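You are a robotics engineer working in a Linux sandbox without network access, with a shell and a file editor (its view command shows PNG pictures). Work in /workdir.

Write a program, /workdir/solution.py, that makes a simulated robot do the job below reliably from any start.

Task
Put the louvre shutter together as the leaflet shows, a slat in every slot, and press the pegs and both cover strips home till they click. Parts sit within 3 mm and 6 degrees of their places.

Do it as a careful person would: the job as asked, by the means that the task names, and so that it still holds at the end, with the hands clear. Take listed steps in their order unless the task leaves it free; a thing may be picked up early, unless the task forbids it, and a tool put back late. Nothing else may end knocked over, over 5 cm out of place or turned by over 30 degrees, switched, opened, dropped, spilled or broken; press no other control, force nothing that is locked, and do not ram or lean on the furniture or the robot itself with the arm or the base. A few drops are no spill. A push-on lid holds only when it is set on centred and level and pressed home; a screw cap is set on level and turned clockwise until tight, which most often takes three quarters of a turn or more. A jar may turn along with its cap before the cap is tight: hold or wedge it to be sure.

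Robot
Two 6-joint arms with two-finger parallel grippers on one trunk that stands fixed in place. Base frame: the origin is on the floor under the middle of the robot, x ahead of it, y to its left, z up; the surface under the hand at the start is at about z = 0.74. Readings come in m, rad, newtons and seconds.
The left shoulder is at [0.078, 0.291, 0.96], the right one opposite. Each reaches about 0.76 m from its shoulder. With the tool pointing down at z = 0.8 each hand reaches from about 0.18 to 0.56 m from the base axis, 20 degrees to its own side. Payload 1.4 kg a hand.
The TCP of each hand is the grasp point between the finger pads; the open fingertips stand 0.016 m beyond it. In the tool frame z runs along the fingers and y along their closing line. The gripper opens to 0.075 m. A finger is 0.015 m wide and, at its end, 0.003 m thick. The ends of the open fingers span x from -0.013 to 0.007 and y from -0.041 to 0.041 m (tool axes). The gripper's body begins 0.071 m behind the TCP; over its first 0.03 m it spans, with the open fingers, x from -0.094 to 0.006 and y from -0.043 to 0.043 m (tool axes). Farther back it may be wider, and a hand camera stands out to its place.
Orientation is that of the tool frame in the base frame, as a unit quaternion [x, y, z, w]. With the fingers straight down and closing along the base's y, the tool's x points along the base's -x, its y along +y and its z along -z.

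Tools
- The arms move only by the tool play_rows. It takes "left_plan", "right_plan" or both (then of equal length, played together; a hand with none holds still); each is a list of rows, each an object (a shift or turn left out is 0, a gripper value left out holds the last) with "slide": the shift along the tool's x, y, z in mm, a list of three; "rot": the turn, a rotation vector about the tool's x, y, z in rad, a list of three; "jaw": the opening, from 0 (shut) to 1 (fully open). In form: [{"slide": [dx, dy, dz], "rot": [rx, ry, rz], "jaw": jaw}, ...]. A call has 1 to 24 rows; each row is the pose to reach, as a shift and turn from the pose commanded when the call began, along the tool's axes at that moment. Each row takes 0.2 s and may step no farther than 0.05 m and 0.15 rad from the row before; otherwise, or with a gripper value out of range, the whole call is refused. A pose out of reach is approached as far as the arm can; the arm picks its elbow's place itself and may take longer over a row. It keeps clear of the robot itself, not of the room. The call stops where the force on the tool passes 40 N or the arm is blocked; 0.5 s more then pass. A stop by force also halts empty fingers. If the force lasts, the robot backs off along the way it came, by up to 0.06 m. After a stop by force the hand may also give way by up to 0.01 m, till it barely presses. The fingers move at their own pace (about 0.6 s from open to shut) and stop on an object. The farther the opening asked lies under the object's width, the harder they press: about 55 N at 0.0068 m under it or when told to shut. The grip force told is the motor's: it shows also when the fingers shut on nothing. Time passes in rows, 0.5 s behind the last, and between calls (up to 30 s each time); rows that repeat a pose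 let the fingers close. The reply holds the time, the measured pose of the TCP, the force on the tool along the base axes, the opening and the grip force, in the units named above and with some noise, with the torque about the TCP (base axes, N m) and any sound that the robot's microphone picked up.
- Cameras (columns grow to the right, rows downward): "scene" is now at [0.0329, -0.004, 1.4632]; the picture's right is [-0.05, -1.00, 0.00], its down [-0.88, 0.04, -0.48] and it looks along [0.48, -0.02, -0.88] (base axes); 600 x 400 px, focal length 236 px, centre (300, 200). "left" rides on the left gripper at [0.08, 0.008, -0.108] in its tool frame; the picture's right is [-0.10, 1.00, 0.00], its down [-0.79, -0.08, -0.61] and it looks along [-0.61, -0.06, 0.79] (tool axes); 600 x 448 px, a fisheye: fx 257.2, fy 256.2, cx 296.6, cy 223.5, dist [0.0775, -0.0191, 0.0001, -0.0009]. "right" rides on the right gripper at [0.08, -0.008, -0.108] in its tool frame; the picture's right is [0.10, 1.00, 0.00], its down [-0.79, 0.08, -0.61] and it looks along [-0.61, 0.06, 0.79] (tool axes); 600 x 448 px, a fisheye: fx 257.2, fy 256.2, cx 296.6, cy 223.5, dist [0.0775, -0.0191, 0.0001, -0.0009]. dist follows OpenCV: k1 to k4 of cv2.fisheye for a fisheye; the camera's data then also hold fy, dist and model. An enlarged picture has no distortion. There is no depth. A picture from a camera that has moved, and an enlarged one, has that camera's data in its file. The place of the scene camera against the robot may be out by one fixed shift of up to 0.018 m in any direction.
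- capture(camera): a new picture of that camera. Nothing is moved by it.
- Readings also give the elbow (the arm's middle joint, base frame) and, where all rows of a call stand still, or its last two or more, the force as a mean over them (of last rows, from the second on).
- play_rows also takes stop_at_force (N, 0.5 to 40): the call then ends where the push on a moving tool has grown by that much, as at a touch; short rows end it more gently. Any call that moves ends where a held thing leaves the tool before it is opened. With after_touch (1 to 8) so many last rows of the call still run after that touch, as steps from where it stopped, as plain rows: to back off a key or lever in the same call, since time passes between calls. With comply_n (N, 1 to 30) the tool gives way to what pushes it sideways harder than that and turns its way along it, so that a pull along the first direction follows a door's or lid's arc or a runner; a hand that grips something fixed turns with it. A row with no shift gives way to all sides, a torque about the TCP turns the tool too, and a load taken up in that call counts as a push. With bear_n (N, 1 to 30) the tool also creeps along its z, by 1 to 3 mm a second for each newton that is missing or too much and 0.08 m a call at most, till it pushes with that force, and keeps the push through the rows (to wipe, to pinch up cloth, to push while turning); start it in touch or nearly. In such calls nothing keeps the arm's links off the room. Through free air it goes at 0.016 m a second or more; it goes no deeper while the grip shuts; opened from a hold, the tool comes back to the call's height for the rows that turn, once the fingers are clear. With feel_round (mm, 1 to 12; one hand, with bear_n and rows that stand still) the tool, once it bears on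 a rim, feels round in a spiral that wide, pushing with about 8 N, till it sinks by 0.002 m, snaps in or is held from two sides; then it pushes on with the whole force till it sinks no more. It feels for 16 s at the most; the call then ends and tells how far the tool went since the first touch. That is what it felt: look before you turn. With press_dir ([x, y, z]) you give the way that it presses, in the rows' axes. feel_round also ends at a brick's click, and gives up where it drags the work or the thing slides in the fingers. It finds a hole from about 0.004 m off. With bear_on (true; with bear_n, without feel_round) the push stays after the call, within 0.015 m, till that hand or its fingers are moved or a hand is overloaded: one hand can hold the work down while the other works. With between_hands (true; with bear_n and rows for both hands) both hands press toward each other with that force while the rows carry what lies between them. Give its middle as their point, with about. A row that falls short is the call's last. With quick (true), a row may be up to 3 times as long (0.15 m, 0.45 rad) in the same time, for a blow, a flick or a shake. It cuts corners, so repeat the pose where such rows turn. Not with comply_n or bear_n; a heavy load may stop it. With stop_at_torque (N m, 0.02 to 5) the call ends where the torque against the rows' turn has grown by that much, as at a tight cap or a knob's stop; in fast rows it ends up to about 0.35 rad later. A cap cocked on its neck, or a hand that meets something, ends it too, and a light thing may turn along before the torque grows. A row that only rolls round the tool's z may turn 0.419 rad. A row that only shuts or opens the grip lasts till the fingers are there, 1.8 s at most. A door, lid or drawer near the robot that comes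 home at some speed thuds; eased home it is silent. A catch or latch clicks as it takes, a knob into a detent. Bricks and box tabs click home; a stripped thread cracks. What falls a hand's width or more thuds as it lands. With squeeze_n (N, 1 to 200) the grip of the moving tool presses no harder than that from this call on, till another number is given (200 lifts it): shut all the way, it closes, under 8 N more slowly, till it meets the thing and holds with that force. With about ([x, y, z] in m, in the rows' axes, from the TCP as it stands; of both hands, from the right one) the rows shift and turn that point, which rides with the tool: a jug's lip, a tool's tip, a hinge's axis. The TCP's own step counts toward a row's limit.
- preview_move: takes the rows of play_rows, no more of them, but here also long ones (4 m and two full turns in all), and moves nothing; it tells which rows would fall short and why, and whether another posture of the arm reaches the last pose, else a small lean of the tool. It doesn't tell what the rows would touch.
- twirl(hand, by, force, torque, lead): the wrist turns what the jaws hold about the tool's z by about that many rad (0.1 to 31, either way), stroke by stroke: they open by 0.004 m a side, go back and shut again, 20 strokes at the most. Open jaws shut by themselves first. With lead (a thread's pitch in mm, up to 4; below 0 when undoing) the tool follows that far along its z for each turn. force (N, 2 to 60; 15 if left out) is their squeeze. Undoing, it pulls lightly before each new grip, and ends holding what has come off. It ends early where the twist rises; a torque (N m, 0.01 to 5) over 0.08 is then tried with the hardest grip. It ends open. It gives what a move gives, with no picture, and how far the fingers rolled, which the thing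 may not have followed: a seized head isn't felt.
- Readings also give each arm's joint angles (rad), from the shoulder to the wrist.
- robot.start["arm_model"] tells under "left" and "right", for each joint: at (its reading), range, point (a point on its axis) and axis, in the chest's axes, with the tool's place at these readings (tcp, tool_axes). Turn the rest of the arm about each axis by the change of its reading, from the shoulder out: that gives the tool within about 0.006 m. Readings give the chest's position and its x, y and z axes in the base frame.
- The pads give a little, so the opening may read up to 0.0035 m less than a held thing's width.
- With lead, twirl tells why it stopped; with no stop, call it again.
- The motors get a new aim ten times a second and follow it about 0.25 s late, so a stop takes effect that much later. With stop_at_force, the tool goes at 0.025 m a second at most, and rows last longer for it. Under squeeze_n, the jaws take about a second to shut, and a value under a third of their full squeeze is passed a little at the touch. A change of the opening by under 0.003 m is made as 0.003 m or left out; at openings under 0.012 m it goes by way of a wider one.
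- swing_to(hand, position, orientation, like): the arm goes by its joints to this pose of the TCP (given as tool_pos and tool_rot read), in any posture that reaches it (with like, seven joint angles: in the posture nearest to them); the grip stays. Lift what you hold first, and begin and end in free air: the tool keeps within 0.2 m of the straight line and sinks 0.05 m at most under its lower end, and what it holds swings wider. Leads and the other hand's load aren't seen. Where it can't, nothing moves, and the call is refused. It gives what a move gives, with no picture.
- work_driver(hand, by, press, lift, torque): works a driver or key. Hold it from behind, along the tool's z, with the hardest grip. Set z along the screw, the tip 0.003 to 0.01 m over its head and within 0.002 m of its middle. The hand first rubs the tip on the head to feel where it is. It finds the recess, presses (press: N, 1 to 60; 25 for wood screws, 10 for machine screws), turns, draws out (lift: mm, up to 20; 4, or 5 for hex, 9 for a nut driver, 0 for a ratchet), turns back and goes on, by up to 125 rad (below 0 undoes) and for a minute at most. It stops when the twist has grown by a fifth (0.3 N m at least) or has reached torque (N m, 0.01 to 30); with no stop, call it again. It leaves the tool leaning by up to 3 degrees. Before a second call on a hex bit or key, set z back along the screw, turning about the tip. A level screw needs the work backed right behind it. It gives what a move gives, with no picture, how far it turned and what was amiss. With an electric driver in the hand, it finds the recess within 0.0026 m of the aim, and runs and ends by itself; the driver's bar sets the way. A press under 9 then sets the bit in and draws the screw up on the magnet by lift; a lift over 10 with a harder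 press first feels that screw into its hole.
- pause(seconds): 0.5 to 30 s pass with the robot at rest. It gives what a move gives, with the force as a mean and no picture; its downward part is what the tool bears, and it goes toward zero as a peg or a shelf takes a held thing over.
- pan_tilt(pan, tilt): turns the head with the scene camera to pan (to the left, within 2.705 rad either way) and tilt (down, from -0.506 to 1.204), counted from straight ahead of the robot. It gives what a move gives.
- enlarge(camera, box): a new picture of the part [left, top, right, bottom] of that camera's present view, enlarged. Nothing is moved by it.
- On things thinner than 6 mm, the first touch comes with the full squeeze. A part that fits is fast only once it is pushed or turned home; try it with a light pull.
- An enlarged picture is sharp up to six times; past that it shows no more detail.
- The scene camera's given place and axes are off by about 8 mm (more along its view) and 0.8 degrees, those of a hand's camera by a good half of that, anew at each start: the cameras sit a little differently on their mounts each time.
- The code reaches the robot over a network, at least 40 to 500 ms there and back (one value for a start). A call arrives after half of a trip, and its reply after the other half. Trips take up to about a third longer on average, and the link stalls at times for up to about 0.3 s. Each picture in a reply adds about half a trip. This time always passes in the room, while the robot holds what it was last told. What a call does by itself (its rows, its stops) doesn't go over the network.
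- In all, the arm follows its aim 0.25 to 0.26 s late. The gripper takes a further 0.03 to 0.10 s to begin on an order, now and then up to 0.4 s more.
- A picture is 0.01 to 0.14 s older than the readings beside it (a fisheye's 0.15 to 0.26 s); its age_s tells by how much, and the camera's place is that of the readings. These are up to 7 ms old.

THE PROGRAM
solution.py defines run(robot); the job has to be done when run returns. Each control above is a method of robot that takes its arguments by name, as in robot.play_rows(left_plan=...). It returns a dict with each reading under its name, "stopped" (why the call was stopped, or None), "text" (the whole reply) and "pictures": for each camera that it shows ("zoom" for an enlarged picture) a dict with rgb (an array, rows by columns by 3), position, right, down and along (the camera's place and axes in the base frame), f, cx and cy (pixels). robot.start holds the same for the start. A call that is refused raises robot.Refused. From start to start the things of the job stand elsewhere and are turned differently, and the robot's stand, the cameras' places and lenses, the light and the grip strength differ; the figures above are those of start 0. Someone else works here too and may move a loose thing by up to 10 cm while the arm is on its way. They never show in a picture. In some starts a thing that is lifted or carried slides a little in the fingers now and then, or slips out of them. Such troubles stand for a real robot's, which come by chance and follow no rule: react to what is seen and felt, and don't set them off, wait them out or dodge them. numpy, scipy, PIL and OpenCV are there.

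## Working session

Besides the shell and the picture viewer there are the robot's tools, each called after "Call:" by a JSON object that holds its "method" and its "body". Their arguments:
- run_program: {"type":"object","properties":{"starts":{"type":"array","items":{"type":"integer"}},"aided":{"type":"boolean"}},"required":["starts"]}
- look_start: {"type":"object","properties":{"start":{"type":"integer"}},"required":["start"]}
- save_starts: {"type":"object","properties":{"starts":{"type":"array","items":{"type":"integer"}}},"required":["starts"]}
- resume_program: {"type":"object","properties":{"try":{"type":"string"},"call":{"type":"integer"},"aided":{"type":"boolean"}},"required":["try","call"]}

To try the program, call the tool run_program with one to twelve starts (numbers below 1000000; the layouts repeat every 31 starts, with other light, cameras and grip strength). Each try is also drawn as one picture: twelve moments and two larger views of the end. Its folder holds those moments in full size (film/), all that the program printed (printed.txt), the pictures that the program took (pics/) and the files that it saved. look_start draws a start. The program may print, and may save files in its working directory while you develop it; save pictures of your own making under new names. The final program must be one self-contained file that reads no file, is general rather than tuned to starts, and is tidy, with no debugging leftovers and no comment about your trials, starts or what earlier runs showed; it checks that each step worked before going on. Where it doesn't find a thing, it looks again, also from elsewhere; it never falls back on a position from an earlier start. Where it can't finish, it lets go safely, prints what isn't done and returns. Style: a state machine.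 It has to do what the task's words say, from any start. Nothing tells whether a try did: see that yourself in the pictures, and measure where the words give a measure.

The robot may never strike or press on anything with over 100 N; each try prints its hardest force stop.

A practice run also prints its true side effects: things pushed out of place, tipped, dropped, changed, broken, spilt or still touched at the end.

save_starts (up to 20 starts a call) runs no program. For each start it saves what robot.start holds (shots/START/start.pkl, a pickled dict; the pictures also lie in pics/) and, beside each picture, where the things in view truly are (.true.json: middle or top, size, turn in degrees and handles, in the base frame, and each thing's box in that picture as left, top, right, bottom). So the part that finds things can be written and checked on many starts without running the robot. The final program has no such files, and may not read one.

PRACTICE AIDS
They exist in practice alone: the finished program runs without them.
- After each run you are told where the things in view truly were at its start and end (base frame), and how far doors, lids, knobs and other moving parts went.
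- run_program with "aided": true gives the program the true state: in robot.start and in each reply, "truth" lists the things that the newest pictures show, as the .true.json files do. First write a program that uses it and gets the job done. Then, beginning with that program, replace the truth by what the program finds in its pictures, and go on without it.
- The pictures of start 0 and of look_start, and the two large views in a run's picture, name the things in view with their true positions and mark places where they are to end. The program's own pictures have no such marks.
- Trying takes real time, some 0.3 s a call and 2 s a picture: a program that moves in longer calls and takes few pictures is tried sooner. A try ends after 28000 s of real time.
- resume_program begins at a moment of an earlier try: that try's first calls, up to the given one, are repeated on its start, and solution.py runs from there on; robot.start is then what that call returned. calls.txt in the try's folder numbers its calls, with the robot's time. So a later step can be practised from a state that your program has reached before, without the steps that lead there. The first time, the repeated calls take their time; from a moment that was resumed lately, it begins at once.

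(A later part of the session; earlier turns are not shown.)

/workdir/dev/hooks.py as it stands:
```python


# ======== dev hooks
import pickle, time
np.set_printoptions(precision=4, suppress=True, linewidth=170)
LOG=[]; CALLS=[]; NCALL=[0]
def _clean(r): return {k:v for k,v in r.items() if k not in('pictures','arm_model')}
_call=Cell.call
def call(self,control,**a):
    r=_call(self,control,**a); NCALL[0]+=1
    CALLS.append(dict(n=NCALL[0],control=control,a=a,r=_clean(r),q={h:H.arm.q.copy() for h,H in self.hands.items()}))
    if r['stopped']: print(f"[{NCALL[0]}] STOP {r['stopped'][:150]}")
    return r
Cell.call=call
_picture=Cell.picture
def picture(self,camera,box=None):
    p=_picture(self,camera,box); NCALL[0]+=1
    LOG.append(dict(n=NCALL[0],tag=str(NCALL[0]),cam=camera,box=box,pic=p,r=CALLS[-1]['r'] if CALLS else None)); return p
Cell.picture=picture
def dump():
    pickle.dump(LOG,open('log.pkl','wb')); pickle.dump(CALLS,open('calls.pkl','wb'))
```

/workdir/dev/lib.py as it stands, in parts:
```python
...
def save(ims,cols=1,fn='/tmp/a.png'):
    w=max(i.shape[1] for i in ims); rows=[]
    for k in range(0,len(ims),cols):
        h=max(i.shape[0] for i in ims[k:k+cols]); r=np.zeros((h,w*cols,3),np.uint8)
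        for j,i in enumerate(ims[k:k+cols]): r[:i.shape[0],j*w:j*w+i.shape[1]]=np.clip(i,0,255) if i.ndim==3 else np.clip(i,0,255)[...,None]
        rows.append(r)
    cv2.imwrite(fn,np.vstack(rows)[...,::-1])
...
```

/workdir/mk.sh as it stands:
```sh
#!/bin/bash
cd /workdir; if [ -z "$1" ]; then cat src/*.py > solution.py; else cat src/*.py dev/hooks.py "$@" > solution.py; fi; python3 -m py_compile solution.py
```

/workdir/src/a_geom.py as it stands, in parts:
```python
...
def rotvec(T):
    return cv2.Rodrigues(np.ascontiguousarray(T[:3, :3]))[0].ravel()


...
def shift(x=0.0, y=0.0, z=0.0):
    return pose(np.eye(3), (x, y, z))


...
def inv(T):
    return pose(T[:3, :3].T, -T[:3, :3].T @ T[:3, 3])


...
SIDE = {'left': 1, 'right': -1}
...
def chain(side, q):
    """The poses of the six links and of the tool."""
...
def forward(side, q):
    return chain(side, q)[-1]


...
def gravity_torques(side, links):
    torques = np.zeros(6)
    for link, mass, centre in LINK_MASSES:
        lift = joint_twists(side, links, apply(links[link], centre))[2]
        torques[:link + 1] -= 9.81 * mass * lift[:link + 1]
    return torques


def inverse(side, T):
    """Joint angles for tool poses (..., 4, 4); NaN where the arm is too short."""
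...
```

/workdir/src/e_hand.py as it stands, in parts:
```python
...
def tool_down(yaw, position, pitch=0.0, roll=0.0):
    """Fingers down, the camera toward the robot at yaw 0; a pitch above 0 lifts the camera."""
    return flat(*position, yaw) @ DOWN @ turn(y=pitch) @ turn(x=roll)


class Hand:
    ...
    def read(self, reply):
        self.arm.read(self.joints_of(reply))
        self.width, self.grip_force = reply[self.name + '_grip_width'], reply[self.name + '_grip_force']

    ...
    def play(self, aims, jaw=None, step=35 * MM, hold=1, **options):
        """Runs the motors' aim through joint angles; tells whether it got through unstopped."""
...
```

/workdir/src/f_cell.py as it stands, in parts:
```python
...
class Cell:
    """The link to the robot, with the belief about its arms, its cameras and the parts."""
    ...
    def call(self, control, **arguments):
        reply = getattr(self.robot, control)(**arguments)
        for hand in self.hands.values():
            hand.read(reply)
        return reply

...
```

Call:
{"method": "run_program", "body": {"starts": [3,10], "aided": true}}

```text
start 3: the program ran to its end; ended at 188 s after 163 calls; force stops 0; side effects: none; picture: runs/013_start3/film.png
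truly, at the start (base frame, m): slotted stile middle [0.481, 0.12, 0.756], turned 167.0 degrees; slotted stile middle [0.526, -0.371, 0.756], turned 3.0 degrees; tenoned rail middle [0.516, -0.039, 0.756], turned 162.0 degrees; tenoned rail middle [0.629, -0.093, 0.756], turned 12.0 degrees; louvre slat middle [0.376, 0.267, 0.768], turned 2.0 degrees; louvre slat middle [0.409, 0.268, 0.768], turned 2.0 degrees; louvre slat middle [0.442, 0.269, 0.768], turned 2.0 degrees; louvre slat middle [0.475, 0.27, 0.768], turned 2.0 degrees; louvre slat middle [0.508, 0.271, 0.768], turned 2.0 degrees; louvre slat middle [0.541, 0.272, 0.768], turned 2.0 degrees; louvre slat middle [0.574, 0.273, 0.768], turned 2.0 degrees; louvre slat middle [0.606, 0.274, 0.768], turned 2.0 degrees; louvre slat middle [0.639, 0.275, 0.768], turned 2.0 degrees; walnut peg middle [0.446, -0.188, 0.765], turned 121.0 degrees; walnut peg middle [0.463, -0.215, 0.765], turned 121.0 degrees; walnut peg middle [0.479, -0.243, 0.765], turned 121.0 degrees
truly, at the end (base frame, m): slotted stile middle [0.481, 0.12, 0.756], turned 167.0 degrees; slotted stile middle [0.526, -0.371, 0.756], turned 3.0 degrees; tenoned rail middle [0.516, -0.039, 0.756], turned 162.0 degrees; tenoned rail middle [0.629, -0.093, 0.756], turned 12.0 degrees; louvre slat middle [0.376, 0.267, 0.768], turned 2.0 degrees; louvre slat middle [0.409, 0.268, 0.768], turned 2.0 degrees; louvre slat middle [0.442, 0.269, 0.768], turned 2.0 degrees; louvre slat middle [0.475, 0.27, 0.768], turned 2.0 degrees; louvre slat middle [0.508, 0.271, 0.768], turned 2.0 degrees; louvre slat middle [0.541, 0.272, 0.768], turned 2.0 degrees; louvre slat middle [0.574, 0.273, 0.768], turned 2.0 degrees; louvre slat middle [0.606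, 0.274, 0.768], turned 2.0 degrees; louvre slat middle [0.639, 0.275, 0.768], turned 2.0 degrees; walnut peg middle [0.446, -0.188, 0.765], turned 121.0 degrees; walnut peg middle [0.463, -0.215, 0.765], turned 121.0 degrees; walnut peg middle [0.479, -0.243, 0.765], turned 121.0 degrees
True
True

start 10: the program ran to its end; ended at 182 s after 163 calls; force stops 0; side effects: none; picture: runs/013_start10/film.png
truly, at the start (base frame, m): slotted stile middle [0.519, 0.062, 0.756], turned 18.0 degrees; slotted stile middle [0.523, -0.372, 0.756], turned 12.0 degrees; tenoned rail middle [0.443, -0.088, 0.756], turned -81.0 degrees; tenoned rail middle [0.644, -0.118, 0.756], turned -151.0 degrees; louvre slat middle [0.442, 0.279, 0.768], turned -2.0 degrees; louvre slat middle [0.475, 0.278, 0.768], turned -2.0 degrees; louvre slat middle [0.508, 0.278, 0.768], turned -2.0 degrees; louvre slat middle [0.541, 0.277, 0.768], turned -2.0 degrees; louvre slat middle [0.574, 0.276, 0.768], turned -2.0 degrees; louvre slat middle [0.607, 0.275, 0.768], turned -2.0 degrees; louvre slat middle [0.64, 0.274, 0.768], turned -2.0 degrees; louvre slat middle [0.673, 0.273, 0.768], turned -2.0 degrees; louvre slat middle [0.706, 0.272, 0.768], turned -2.0 degrees; walnut peg middle [0.445, -0.188, 0.765], turned 78.0 degrees; walnut peg middle [0.438, -0.22, 0.765], turned 78.0 degrees; walnut peg middle [0.432, -0.251, 0.765], turned 78.0 degrees
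truly, at the end (base frame, m): slotted stile middle [0.519, 0.062, 0.756], turned 18.0 degrees; slotted stile middle [0.523, -0.372, 0.756], turned 12.0 degrees; tenoned rail middle [0.443, -0.088, 0.756], turned -81.0 degrees; tenoned rail middle [0.644, -0.118, 0.756], turned -151.0 degrees; louvre slat middle [0.442, 0.279, 0.768], turned -2.0 degrees; louvre slat middle [0.475, 0.278, 0.768], turned -2.0 degrees; louvre slat middle [0.508, 0.278, 0.768], turned -2.0 degrees; louvre slat middle [0.541, 0.277, 0.768], turned -2.0 degrees; louvre slat middle [0.574, 0.276, 0.768], turned -2.0 degrees; louvre slat middle [0.607, 0.275, 0.768], turned -2.0 degrees; louvre slat middle [0.64, 0.274, 0.768], turned -2.0 degrees; louvre slat middle [0.673, 0.273, 0.768], turned -2.0 degrees; louvre slat middle [0.706, 0.272, 0.768], turned -2.0 degrees; walnut peg middle [0.445, -0.188, 0.765], turned 78.0 degrees; walnut peg middle [0.438, -0.22, 0.765], turned 78.0 degrees; walnut peg middle [0.432, -0.251, 0.765], turned 78.0 degrees
True
True
```

```bash
cd /workdir; cat > dev/t5.py <<'EOF'
exec(open('/workdir/dev/lib.py').read())
W,H=1500,900; im=np.full((H,W,3),255,np.uint8)
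for r,s in enumerate((3,10)):
    D=pickle.load(open(f'runs/013_start{s}/fric.pkl','rb'))
    for b in range(4):
        d=D[b*36:b*36+36]; A=np.array([x[2] for x in d]); Q=np.array([x[3] for x in d]); a0=A[5]
        for j in range(6):
            ox,oy=j*250+125,(r*4+b)*112+56
            cv2.line(im,(ox-100,oy),(ox+100,oy),(200,200,200)); 
            for k in range(24):
                cv2.circle(im,(ox-96+k*8,int(oy-(A[k,j]-a0[j])*2500)),1,(0,0,255),-1); cv2.circle(im,(ox-96+k*8,int(oy-(Q[k,j]-a0[j])*2500)),2,(255,0,0),-1)
        dq=np.diff(Q,axis=0); lag=(A-Q)[1:]; o=f'{s} {d[0][0][0]}{b%2} '
        for j in range(6):
            up=lag[dq[:,j]>.0012,j]; dn=lag[dq[:,j]<-.0012,j]
            o+=f'| {np.mean(up)*1e3:5.1f}±{np.std(up)*1e3:.1f} {np.mean(dn)*1e3:5.1f}±{np.std(dn)*1e3:.1f} '
        print(o, np.round(gravity_torques(SIDE[d[0][0]],chain(SIDE[d[0][0]],a0)),1))
L=pickle.load(open('runs/013_start3/log.pkl','rb'))
save([im,np.hstack([cv2.resize(L[i]['pic']['rgb'],(500,333)) for i in (0,1,2)])])
EOF
python3 dev/t5.py 2>/dev/null
```

```text
3 l0 |   1.8±1.6  -2.4±1.5 |   4.3±3.2  -7.9±2.2 |   2.2±4.0   1.9±3.5 |   0.1±4.3  -2.5±3.2 |   1.6±1.4  -3.9±1.5 |   0.9±2.1  -2.7±2.4  [ 0.  10.6  5.  -0.   0.   0. ]
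3 l1 |   2.7±1.4  -2.4±1.1 |  -7.0±5.8  -2.8±5.1 |   2.9±7.3  13.0±8.5 |  -7.7±6.5  -0.1±4.8 |   2.4±2.1  -2.5±1.9 |   3.6±2.6  -3.1±3.3  [ 0.  12.6  5.1  0.  -0.   0. ]
3 r0 |   0.9±1.4  -1.9±1.9 |   3.6±2.6  -6.5±3.4 |   2.1±4.8   1.4±2.7 |  -0.7±2.0  -3.7±3.4 |   3.6±2.8  -1.2±2.9 |   1.8±3.4  -2.3±1.9  [ 0.  10.6  5.  -0.   0.  -0. ]
3 r1 |   2.4±1.3  -1.7±1.6 |  -4.2±5.5  -4.2±5.7 |  -0.2±8.7  11.4±10.2 |  14.7±4.7  17.7±4.7 |   4.5±2.1  -3.0±2.7 |   2.3±2.8  -2.3±2.7  [ 0.  12.6  5.1  0.  -0.   0. ]
10 l0 |   2.1±2.1  -1.4±1.6 |   2.8±3.3  -7.6±2.6 |   2.9±2.9   2.3±2.5 |  -1.0±3.1  -3.2±3.5 |   3.2±2.7  -2.8±2.0 |   3.0±2.9  -5.0±1.9  [ 0.  10.6  5.  -0.   0.   0. ]
10 l1 |   2.3±1.8  -1.4±2.2 |  -6.7±8.5  -6.7±7.5 |   4.8±10.6  17.5±9.6 |  -7.9±9.1  -2.8±7.1 |   5.5±3.0   0.0±2.6 |   1.6±2.7  -4.5±2.1  [ 0.  12.6  5.1  0.  -0.   0. ]
10 r0 |   2.7±1.2  -1.0±2.0 |   0.1±3.1  -6.0±4.8 |   4.5±2.5   2.3±3.4 |  -2.3±5.4  -3.4±3.8 |   1.5±2.1  -2.1±1.4 |   2.4±1.8  -3.2±1.8  [ 0.  10.6  5.  -0.   0.   0. ]
10 r1 |   1.8±2.2  -2.0±2.3 |  -7.8±8.4   0.2±8.0 |  -2.2±16.2  18.3±14.7 |  -8.7±9.0   0.4±9.0 |   3.2±2.8  -2.7±2.3 |   0.5±2.5  -4.7±2.2  [ 0.  12.6  5.1  0.  -0.   0. ]
```

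View /tmp/a.png

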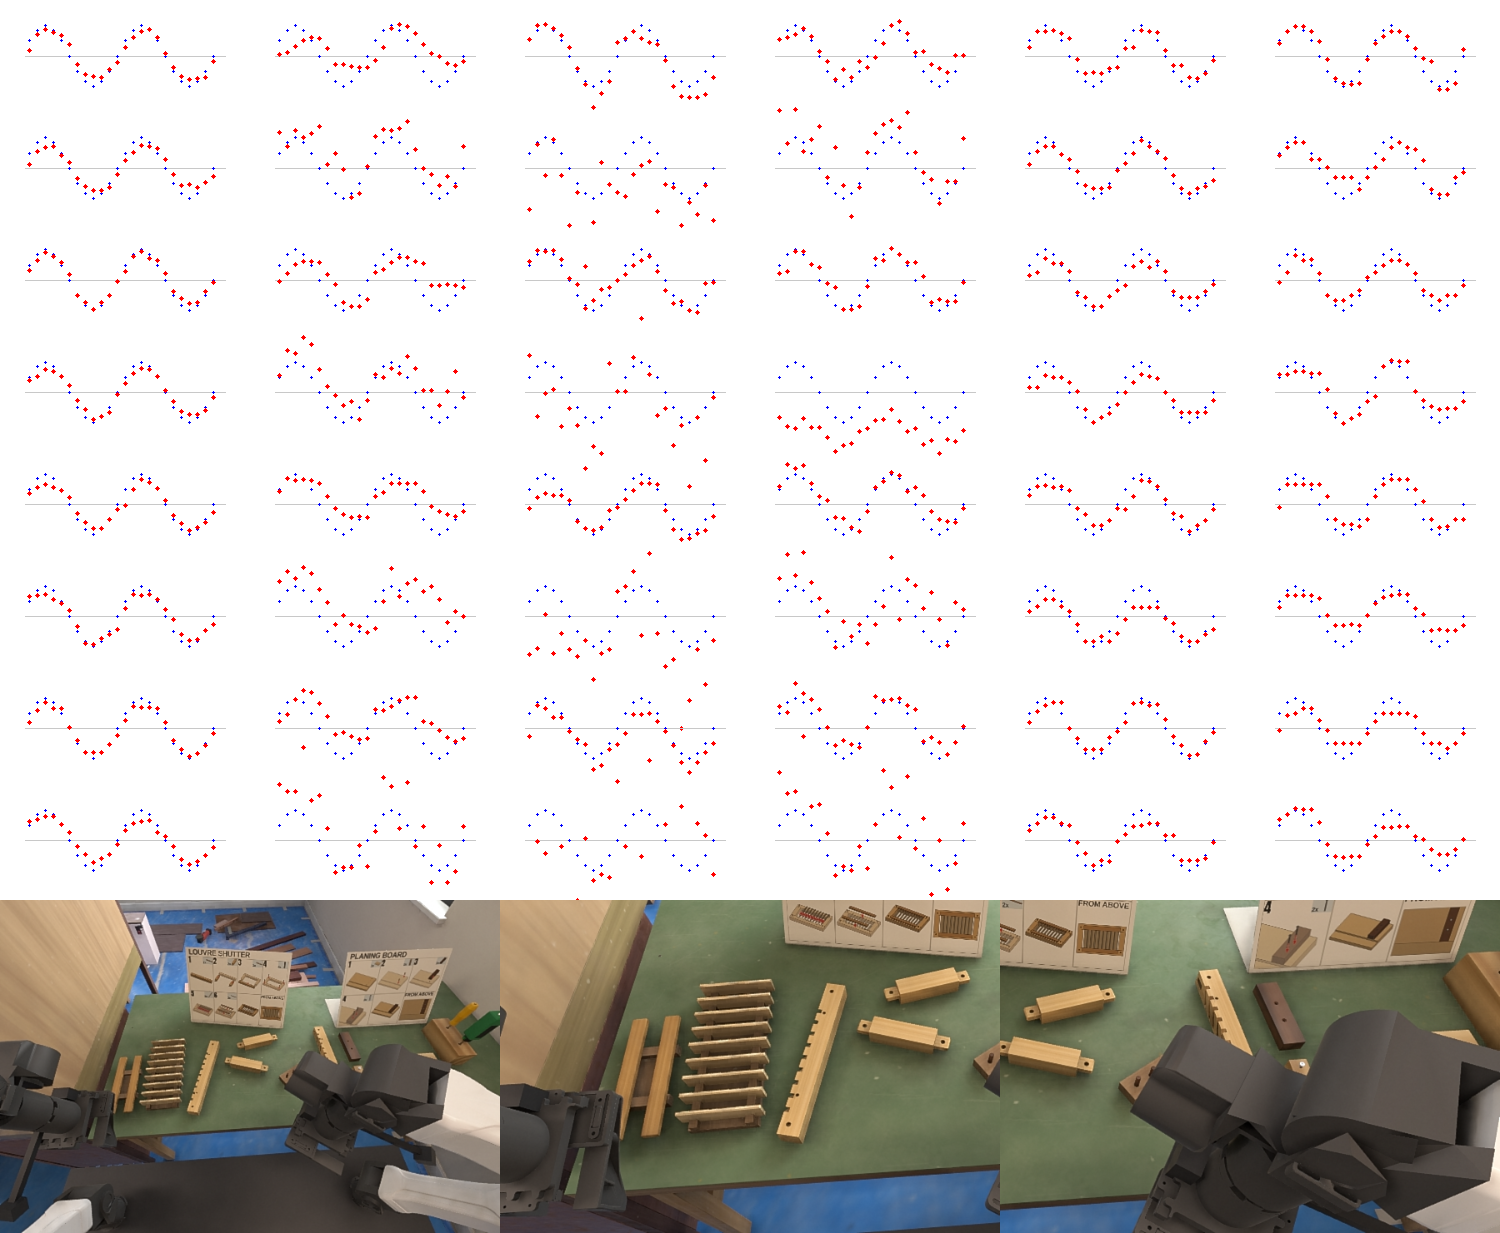

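```bash
cd /workdir; sed -n 20,23p runs/013_start3/calls.txt | cut -c1-300; cat > dev/t6.py <<'EOF'
exec(open('/workdir/dev/lib.py').read())
C=pickle.load(open('runs/013_start10/calls.pkl','rb'))
print(C[50]['r']['text'])
D=pickle.load(open(f'runs/013_start10/fric.pkl','rb'))
by={tuple(c['q']['right']):c for c in C}
for x in D[108:130]:
    h,k,a,q=x; s=SIDE[h]; A,Q=forward(s,a),forward(s,q); r=by[tuple(q)]['r']
    print(k,np.round((A[:3,3]-Q[:3,3])*1e3,1),np.round(rotvec(A@inv(Q))*1e3,0),np.round((a-q)*1e3,0),r['right_force'],r['right_ft_torque'],r['time'])
EOF
python3 dev/t6.py
```

```text
20 24.7 s play_rows
21 25.7 s play_rows
22 26.8 s play_rows
23 27.9 s play_rows
time: 63.9
left_tool_pos: [0.5072, 0.0509, 0.8665]
left_tool_rot: [-0.482, 0.875, 0.01, 0.047]
left_force: [-0.5, 0.2, 0.7]
left_ft_torque: [0.02, -0.03, 0.0]
left_grip_width: 0.0749
left_grip_force: 0.0
left_joint angles: [0.452, 1.112, 0.0, 0.567, 1.424, 1.66, 1.459]
left_elbow: [0.2911, 0.1878, 1.0773]
right_tool_pos: [0.1367, -0.1819, 1.0207]
right_tool_rot: [-0.479, 0.875, 0.037, 0.066]
right_force: [0.2, -0.6, 0.6]
right_ft_torque: [0.04, 0.02, 0.0]
right_grip_width: 0.0749
right_grip_force: 0.0
right_joint angles: [0.995, -0.452, 0.0, 1.993, 1.449, 1.569, -0.009]
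right_elbow: [0.0078, -0.3801, 1.1982]
left joints allow a turn about the tool's z of: [0.175, -0.524]
chest position: [-0.0001, 0.0, 0.96]
chest axes: [[1.0, 0.0, 0.0], [0.0, 1.0, 0.0], [0.0, 0.0, 1.0]]
head pan, tilt: [-0.08, 0.998]
0 [-1.  -1.7 -1.8] [-3.  1.  1.] [ -1. -16.  39. -21.   2.  -2.] [3.8, 2.1, 0.4] [-0.01, 0.0, -0.01] 140.8
1 [0.2 0.6 1.5] [-1. -7.  2.] [ 2. -9. 11. -8.  4.  0.] [-5.5, -3.0, -0.2] [-0.06, 0.01, 0.0] 142.0
2 [-1.5  0.1 -0.7] [-4.  1.  3.] [ 3. -8. 17. -8.  3. -0.] [0.7, -0.7, -0.4] [0.0, 0.0, -0.01] 143.0
3 [-2.  -0.7 -1.3] [-1. -1.  3.] [  1. -26.  57. -31.   1.  -2.] [0.9, 1.3, 0.8] [0.0, -0.03, -0.01] 144.0
4 [0.6 0.3 2.6] [ 4. -7.  6.] [ -0. -10.   9.  -7.  -1.  -6.] [-1.8, -0.9, 0.6] [-0.01, 0.03, 0.01] 145.1
5 [-0.4 -0.9  2. ] [ 7. -1.  4.] [ -3. -18.  27. -14.  -6.  -7.] [2.0, 1.4, 0.8] [-0.02, 0.04, -0.02] 146.1
6 [-0.4 -1.2  0.8] [5. 2. 1.] [ -3. -11.  18.  -8.  -5.  -4.] [4.1, 3.1, 0.7] [0.01, 0.0, -0.01] 147.1
7 [ 1.7 -0.8  1.6] [ 6. -2. -1.] [ -5.   3. -11.   4.  -5.  -4.] [-1.6, -0.3, -0.2] [0.0, -0.03, 0.01] 148.2
8 [ 0.1 -1.5 -0.4] [0. 3. 2.] [-3. -1.  4. -1. -2. -5.] [3.6, 2.2, -0.2] [-0.01, -0.04, -0.02] 149.2
9 [-0.6 -1.6 -1. ] [-1.  6.  1.] [-3.  0.  3.  2. -2. -4.] [0.2, 0.0, 0.2] [0.04, 0.01, -0.01] 150.2
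10 [-0.3 -0.8 -0.4] [-3.  0. -1.] [-0. -4.  9. -4.  2.  1.] [-1.5, 0.1, 0.7] [-0.02, 0.02, 0.01] 151.2
11 [0.8 1.2 0.7] [-0. -2. -0.] [  2.  11. -23.  12.   1.   2.] [-3.0, -1.2, 0.3] [0.0, 0.0, 0.01] 152.3
12 [-1.9 -0.5 -3.5] [-8.  8. -3.] [ 2.  3.  9. -0.  4.  5.] [-0.3, 0.0, 0.4] [-0.04, 0.01, -0.02] 153.3
13 [-2.7 -0.1 -2.5] [-7.  3. -1.] [  4. -15.  38. -18.   5.   5.] [2.0, 1.8, 0.4] [0.02, 0.01, 0.01] 154.3
14 [-1.2  0.8 -0.2] [-5. -3. -2.] [ 5. -9. 18. -9.  6.  7.] [0.5, 0.6, 0.5] [0.02, 0.0, 0.03] 155.3
15 [1.5 1.6 2.4] [-0. -8. -2.] [  3.   6. -21.   9.   4.   5.] [-3.0, -1.9, 0.3] [0.01, -0.01, 0.01] 156.4
16 [-1.5  1.  -0.1] [ 2. -2.  2.] [  3. -17.  34. -19.  -1.   1.] [4.8, 3.0, -0.5] [-0.02, 0.03, -0.03] 157.4
17 [ 0.3 -0.3  0.3] [1. 1. 0.] [-1.  3. -6.  4. -2. -1.] [-0.7, -0.4, -0.7] [-0.01, -0.02, -0.03] 158.4
18 [-0.1 -0.6  0.2] [8. 1. 3.] [ -4. -12.  23. -15.  -8.  -6.] [0.7, -0.2, 1.1] [-0.02, 0.01, 0.03] 159.4
19 [ 1.7 -0.2  2.8] [ 4. -4.  4.] [ -3.   7. -24.  11.  -2.  -7.] [-4.1, -1.6, -1.6] [-0.02, -0.01, -0.03] 160.4
20 [-0.5 -0.9 -0.2] [3. 1. 4.] [ -2. -10.  21. -12.  -4.  -6.] [0.2, 0.8, 0.5] [-0.03, 0.0, -0.05] 161.5
21 [ 0.7 -0.2  1.1] [2. 0. 3.] [ -2.   7. -17.   9.  -2.  -5.] [-1.3, -0.2, -0.5] [0.02, -0.01, 0.01] 162.5
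```

```bash
cd /workdir; cat > dev/e6.py <<'EOF'
def run(robot):
    c=Cell(robot); h=c.right; rng=np.random.default_rng(1)
    def show(tag):
        A,Q=forward(h.side,h.aim),forward(h.side,h.arm.q); r=CALLS[-1]['r']
        out.append(f"{tag} {np.round((A[:3,3]-Q[:3,3])*1e3,1)} {np.round((h.aim-h.arm.q)*1e3)} {r['right_force']} {r['time']}")
    out=[]
    for T in (tool_down(0,(.42,-.1,.86)),tool_down(-1.0,(.5,-.05,.86),-.1)):
        h.play([inverse(-1,T)],hold=1); show('move')
        for k in range(4): c.call('pause',seconds=.5); show('pause')
        for k in range(6): h.play([h.aim],hold=0); show('zero')
        for k in range(4): h.play([h.aim],hold=5); show('zero6')
        for k in range(6):
            T=shift(z=-.002)@T; h.play([inverse(-1,T)],hold=0); show('step'); c.call('pause',seconds=1); show(' pause')
    open('out.txt','w').write('\n'.join(out)); dump()
EOF
./mk.sh dev/e6.py
```

```text
(no output)
```

Call:
{"method": "run_program", "body": {"starts": [10]}}

```text
start 10: the program ran to its end; ended at 69 s after 54 calls; force stops 0; side effects: none; picture: runs/014_start10/film.png
truly, at the start (base frame, m): slotted stile middle [0.519, 0.062, 0.756], turned 18.0 degrees; slotted stile middle [0.523, -0.372, 0.756], turned 12.0 degrees; tenoned rail middle [0.443, -0.088, 0.756], turned -81.0 degrees; tenoned rail middle [0.644, -0.118, 0.756], turned -151.0 degrees; louvre slat middle [0.442, 0.279, 0.768], turned -2.0 degrees; louvre slat middle [0.475, 0.278, 0.768], turned -2.0 degrees; louvre slat middle [0.508, 0.278, 0.768], turned -2.0 degrees; louvre slat middle [0.541, 0.277, 0.768], turned -2.0 degrees; louvre slat middle [0.574, 0.276, 0.768], turned -2.0 degrees; louvre slat middle [0.607, 0.275, 0.768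], turned -2.0 degrees; louvre slat middle [0.64, 0.274, 0.768], turned -2.0 degrees; louvre slat middle [0.673, 0.273, 0.768], turned -2.0 degrees; louvre slat middle [0.706, 0.272, 0.768], turned -2.0 degrees; walnut peg middle [0.445, -0.188, 0.765], turned 78.0 degrees; walnut peg middle [0.438, -0.22, 0.765], turned 78.0 degrees; walnut peg middle [0.432, -0.251, 0.765], turned 78.0 degrees
truly, at the end (base frame, m): slotted stile middle [0.519, 0.062, 0.756], turned 18.0 degrees; slotted stile middle [0.523, -0.372, 0.756], turned 12.0 degrees; tenoned rail middle [0.443, -0.088, 0.756], turned -81.0 degrees; tenoned rail middle [0.644, -0.118, 0.756], turned -151.0 degrees; louvre slat middle [0.442, 0.279, 0.768], turned -2.0 degrees; louvre slat middle [0.475, 0.278, 0.768], turned -2.0 degrees; louvre slat middle [0.508, 0.278, 0.768], turned -2.0 degrees; louvre slat middle [0.541, 0.277, 0.768], turned -2.0 degrees; louvre slat middle [0.574, 0.276, 0.768], turned -2.0 degrees; louvre slat middle [0.607, 0.275, 0.768], turned -2.0 degrees; louvre slat middle [0.64, 0.274, 0.768], turned -2.0 degrees; louvre slat middle [0.673, 0.273, 0.768], turned -2.0 degrees; louvre slat middle [0.706, 0.272, 0.768], turned -2.0 degrees; walnut peg middle [0.445, -0.188, 0.765], turned 78.0 degrees; walnut peg middle [0.438, -0.22, 0.765], turned 78.0 degrees; walnut peg middle [0.432, -0.251, 0.765], turned 78.0 degrees
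```

```bash
cd /workdir; cat runs/014_start10/out.txt
```

```text
move [ 2.7  0.6 -2.2] [  0.  12. -13.  -0.   5.   3.] [-1.3, -0.4, 0.1] 3.5
pause [ 2.7  0.6 -2.3] [  0.  12. -13.  -0.   5.   4.] [0.0, -0.6, 0.7] 4.6
pause [ 2.7  0.6 -2.3] [  0.  12. -13.  -0.   5.   4.] [-1.3, -1.3, 0.1] 5.7
pause [ 2.6  0.5 -2.3] [  0.  12. -13.  -0.   5.   4.] [-0.9, -0.5, 0.5] 6.9
pause [ 2.6  0.5 -2.3] [  0.  12. -13.  -0.   5.   4.] [-1.3, -0.4, -0.1] 8.0
zero [ 2.6  0.5 -2.3] [  0.  12. -13.  -0.   5.   4.] [-1.3, -0.8, 0.4] 8.8
zero [ 2.5  0.5 -2.3] [  0.  12. -12.  -1.   5.   4.] [-1.7, -0.8, 0.4] 9.7
zero [ 2.5  0.5 -2.3] [  0.  12. -12.  -1.   5.   4.] [-0.9, 0.1, -1.0] 10.5
zero [ 2.5  0.5 -2.3] [  0.  12. -12.  -1.   5.   4.] [-0.9, -0.1, 0.1] 11.4
zero [ 2.5  0.5 -2.3] [  0.  12. -12.  -1.   5.   4.] [-1.0, -0.2, -0.1] 12.2
zero [ 2.4  0.4 -2.3] [  0.  12. -11.  -0.   5.   4.] [-0.8, -0.5, -0.2] 13.0
zero6 [ 2.4  0.4 -2.3] [  0.  12. -11.  -0.   5.   3.] [-0.5, -0.9, 0.1] 14.8
zero6 [ 2.3  0.4 -2.3] [  0.  12. -11.  -0.   5.   3.] [-1.2, -0.5, 0.2] 16.7
zero6 [ 2.3  0.4 -2.3] [  0.  11. -11.  -0.   5.   3.] [-1.6, -0.3, -0.2] 18.5
zero6 [ 2.2  0.4 -2.3] [  0.  11. -11.  -0.   5.   3.] [0.1, -0.9, -0.5] 20.3
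step [ 1.6 -0.8 -3.7] [-2. 13. -7. -1.  5.  3.] [-1.2, -0.1, -0.5] 21.2
 pause [ 1.3  0.1 -4.1] [ 1. 13. -6. -3.  5.  3.] [-1.7, -1.1, -0.5] 22.8
step [ 0.5 -0.6 -3.6] [-0.  9. -1. -3.  5.  3.] [-0.8, -0.1, -0.5] 23.6
 pause [ 0.5 -0.6 -3.6] [-0.  9. -1. -3.  5.  3.] [-0.4, -0.4, 0.4] 25.3
step [ 0.2 -0.6 -3.2] [-0.  8. -0. -2.  4.  3.] [-1.4, -0.7, 0.4] 26.1
 pause [ 0.2 -0.6 -3.3] [-0.  9. -1. -2.  4.  3.] [-1.0, -0.3, 0.0] 27.7
step [ 0.  -0.8 -2.7] [-0.  7. -0. -1.  4.  3.] [-3.1, -0.3, -0.2] 28.5
 pause [ 0.  -0.8 -2.8] [-0.  7. -1. -1.  4.  3.] [-0.4, 0.5, 0.6] 30.2
step [-0.9 -0.8 -3.3] [1. 8. 1. 0. 5. 3.] [0.5, 0.3, 0.7] 31.0
 pause [-0.8 -0.9 -3.3] [1. 8. 1. 0. 5. 3.] [0.2, 0.5, -0.3] 32.6
step [-0.2 -0.8 -4.2] [-0. 11. -1. -1.  4.  3.] [0.0, 0.0, 0.4] 33.7
 pause [-0.4 -0.8 -3.8] [ 0. 10. -2.  0.  4.  3.] [-0.4, -0.6, 0.1] 35.3
move [ 0.  -0.3 -1.4] [ 1. -4. 13. -9.  5.  2.] [3.5, 1.5, 2.2] 37.8
pause [0.9 0.3 0.4] [ 1. -4.  5. -6.  5.  2.] [3.7, 1.2, 0.2] 38.9
pause [0.9 0.3 0.5] [ 1. -4.  5. -6.  5.  2.] [3.2, 0.4, 1.1] 40.0
pause [1.  0.3 0.5] [ 1. -4.  5. -7.  5.  2.] [2.8, 1.9, -0.6] 41.2
pause [1.  0.3 0.6] [ 1. -4.  4. -6.  5.  2.] [2.9, 1.2, 0.8] 42.3
zero [1.1 0.4 0.6] [ 1. -4.  4. -7.  5.  2.] [2.5, 1.0, 0.0] 43.1
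zero [1.1 0.4 0.6] [ 1. -4.  4. -7.  5.  2.] [2.7, 1.0, 1.9] 44.0
zero [1.1 0.4 0.7] [ 1. -3.  3. -6.  5.  2.] [2.6, 1.3, 0.3] 44.8
zero [1.2 0.4 0.7] [ 1. -3.  3. -6.  5.  2.] [2.7, 0.2, 0.6] 45.6
zero [1.2 0.4 0.7] [ 1. -3.  2. -6.  5.  2.] [2.3, 1.0, 0.3] 46.5
zero [1.2 0.4 0.8] [ 1. -3.  2. -5.  5.  2.] [2.7, 1.7, 1.6] 47.3
zero6 [1.3 0.4 0.8] [ 1. -3.  2. -6.  5.  2.] [2.8, 0.7, 0.2] 49.1
zero6 [1.3 0.5 0.9] [ 1. -3.  2. -6.  3.  2.] [2.3, 0.7, 0.5] 50.9
zero6 [1.4 0.5 0.9] [ 1. -2.  1. -5.  3.  2.] [2.0, 1.4, 0.9] 52.8
zero6 [1.5 0.3 1. ] [ 0. -3.  1. -5.  3.  2.] [1.6, 0.8, 0.4] 54.6
step [1.5 0.  1.3] [-0.  1. -8.  1.  3. -0.] [-0.1, 0.2, 0.0] 55.4
 pause [1.5 0.  1.3] [-0.  1. -8.  1.  3. -0.] [1.1, 1.3, 0.2] 57.0
step [-0.1 -0.2 -0.6] [ 1.  2. -1.  1.  3. -0.] [0.0, 0.6, 0.1] 57.9
 pause [-0.1 -0.2 -0.6] [ 1.  1. -1.  0.  3. -0.] [0.1, 0.0, -0.2] 59.5
step [-0.1 -0.5 -2. ] [ 0.  6. -4.  2.  3. -0.] [0.4, 0.2, 0.0] 60.3
 pause [-0.  -0.5 -1.9] [ 0.  6. -4.  2.  3. -0.] [1.1, -0.4, 0.7] 62.0
step [ 0.  -0.1 -2.6] [ 1. 10. -9.  4.  3. -0.] [-0.3, -0.4, 0.4] 62.8
 pause [ 0.  -0.1 -2.5] [ 1.  9. -9.  4.  3. -0.] [0.6, 0.0, -0.5] 64.4
step [-0.2 -0.8 -4.5] [-0. 12. -5.  2.  3. -0.] [3.8, 1.5, 0.4] 65.2
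 pause [-0.2 -0.6 -4. ] [ 0. 12. -7.  3.  3. -0.] [-1.2, 0.2, 0.2] 66.9
step [-0.6 -0.4 -4.9] [ 1. 14. -9.  5.  3. -0.] [1.6, 0.2, 0.1] 67.7
 pause [-0.6 -0.3 -4.7] [ 1. 14. -9.  5.  3. -0.] [-0.2, -0.7, 0.9] 69.3
```

```bash
cd /workdir; cat > dev/e6.py <<'EOF'
def run(robot):
    c=Cell(robot); h=c.right; out=[]
    T0=tool_down(-.5,(.45,-.1,.9)); 
    for n,hold,d in ((1,0,.002),(1,3,.002),(4,0,.002),(4,2,.002),(12,1,.002),(1,1,.0005),(4,1,.0005),(20,1,.002)):
        T=T0; h.play([inverse(-1,shift(z=.02)@T)],hold=1); h.play([inverse(-1,T)],hold=2,step=.002); E=[]
        for k in range(16):
            h.play([inverse(-1,shift(z=-d*(i+1)/n)@T) for i in range(n)],hold=hold); T=shift(z=-d)@T
            A,Q=forward(h.side,h.aim),forward(h.side,h.arm.q); E.append(np.r_[A[:3,3]-Q[:3,3],h.aim-h.arm.q]*1e3)
        E=np.array(E); out.append(f'{n} {hold} {d} mean {np.round(E.mean(0),1)} sd {np.round(np.diff(E,axis=0).std(0)/1.41,2)}')
    print('\n'.join(out))
EOF
./mk.sh dev/e6.py
```

```text
(no output)
```

Call:
{"method": "run_program", "body": {"starts": [10], "aided": true}}

```text
start 10: the program ran to its end; ended at 299 s after 144 calls; force stops 0; side effects: none; picture: runs/015_start10/film.png
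truly, at the start (base frame, m): slotted stile middle [0.519, 0.062, 0.756], turned 18.0 degrees; slotted stile middle [0.523, -0.372, 0.756], turned 12.0 degrees; tenoned rail middle [0.443, -0.088, 0.756], turned -81.0 degrees; tenoned rail middle [0.644, -0.118, 0.756], turned -151.0 degrees; louvre slat middle [0.442, 0.279, 0.768], turned -2.0 degrees; louvre slat middle [0.475, 0.278, 0.768], turned -2.0 degrees; louvre slat middle [0.508, 0.278, 0.768], turned -2.0 degrees; louvre slat middle [0.541, 0.277, 0.768], turned -2.0 degrees; louvre slat middle [0.574, 0.276, 0.768], turned -2.0 degrees; louvre slat middle [0.607, 0.275, 0.768], turned -2.0 degrees; louvre slat middle [0.64, 0.274, 0.768], turned -2.0 degrees; louvre slat middle [0.673, 0.273, 0.768], turned -2.0 degrees; louvre slat middle [0.706, 0.272, 0.768], turned -2.0 degrees; walnut peg middle [0.445, -0.188, 0.765], turned 78.0 degrees; walnut peg middle [0.438, -0.22, 0.765], turned 78.0 degrees; walnut peg middle [0.432, -0.251, 0.765], turned 78.0 degrees
truly, at the end (base frame, m): slotted stile middle [0.519, 0.062, 0.756], turned 18.0 degrees; slotted stile middle [0.523, -0.372, 0.756], turned 12.0 degrees; tenoned rail middle [0.443, -0.088, 0.756], turned -81.0 degrees; tenoned rail middle [0.644, -0.118, 0.756], turned -151.0 degrees; louvre slat middle [0.442, 0.279, 0.768], turned -2.0 degrees; louvre slat middle [0.475, 0.278, 0.768], turned -2.0 degrees; louvre slat middle [0.508, 0.278, 0.768], turned -2.0 degrees; louvre slat middle [0.541, 0.277, 0.768], turned -2.0 degrees; louvre slat middle [0.574, 0.276, 0.768], turned -2.0 degrees; louvre slat middle [0.607, 0.275, 0.768], turned -2.0 degrees; louvre slat middle [0.64, 0.274, 0.768], turned -2.0 degrees; louvre slat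 middle [0.673, 0.273, 0.768], turned -2.0 degrees; louvre slat middle [0.706, 0.272, 0.768], turned -2.0 degrees; walnut peg middle [0.445, -0.188, 0.765], turned 78.0 degrees; walnut peg middle [0.438, -0.22, 0.765], turned 78.0 degrees; walnut peg middle [0.432, -0.251, 0.765], turned 78.0 degrees
1 0 0.002 mean [-0.6 -0.6 -3.5  0.   3.2  8.6 -6.9  1.9  0.2] sd [0.36 0.4  0.55 0.91 1.1  2.43 1.41 0.21 0.59]
1 3 0.002 mean [-0.5 -0.4 -2.9  0.4  2.7  6.9 -6.1  1.8 -1. ] sd [0.34 0.22 0.51 0.46 0.83 2.75 1.53 0.35 0.32]
4 0 0.002 mean [-0.4 -0.3 -3.1  0.5  2.9  7.5 -7.   1.8 -1.6] sd [0.28 0.21 0.6  0.49 0.82 2.64 1.75 0.2  0.06]
4 2 0.002 mean [-0.5 -0.3 -3.2  0.7  2.5  8.2 -7.4  1.9 -1.6] sd [0.3  0.21 0.44 0.43 1.23 2.79 1.67 0.26 0.1 ]
12 1 0.002 mean [-0.3 -0.3 -2.6  0.5  1.9  7.  -6.7  1.8 -1.6] sd [0.36 0.13 0.6  0.28 0.8  3.06 1.86 0.3  0.09]
1 1 0.0005 mean [-0.1 -0.1 -1.1  0.7 -1.4  6.7 -6.4  1.8 -1.6] sd [0.11 0.08 0.3  0.17 0.36 1.31 1.3  0.13 0.05]
4 1 0.0005 mean [-0.4 -0.3 -2.2  0.5 -0.2  8.9 -7.2  1.8 -1.6] sd [0.24 0.21 0.41 0.37 0.39 2.   1.37 0.16 0.09]
20 1 0.002 mean [-0.4 -0.3 -2.9 -0.   2.3  7.6 -7.2  0.3 -1.6] sd [0.41 0.23 0.47 0.36 0.84 2.86 1.5  0.38 0.1 ]
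```

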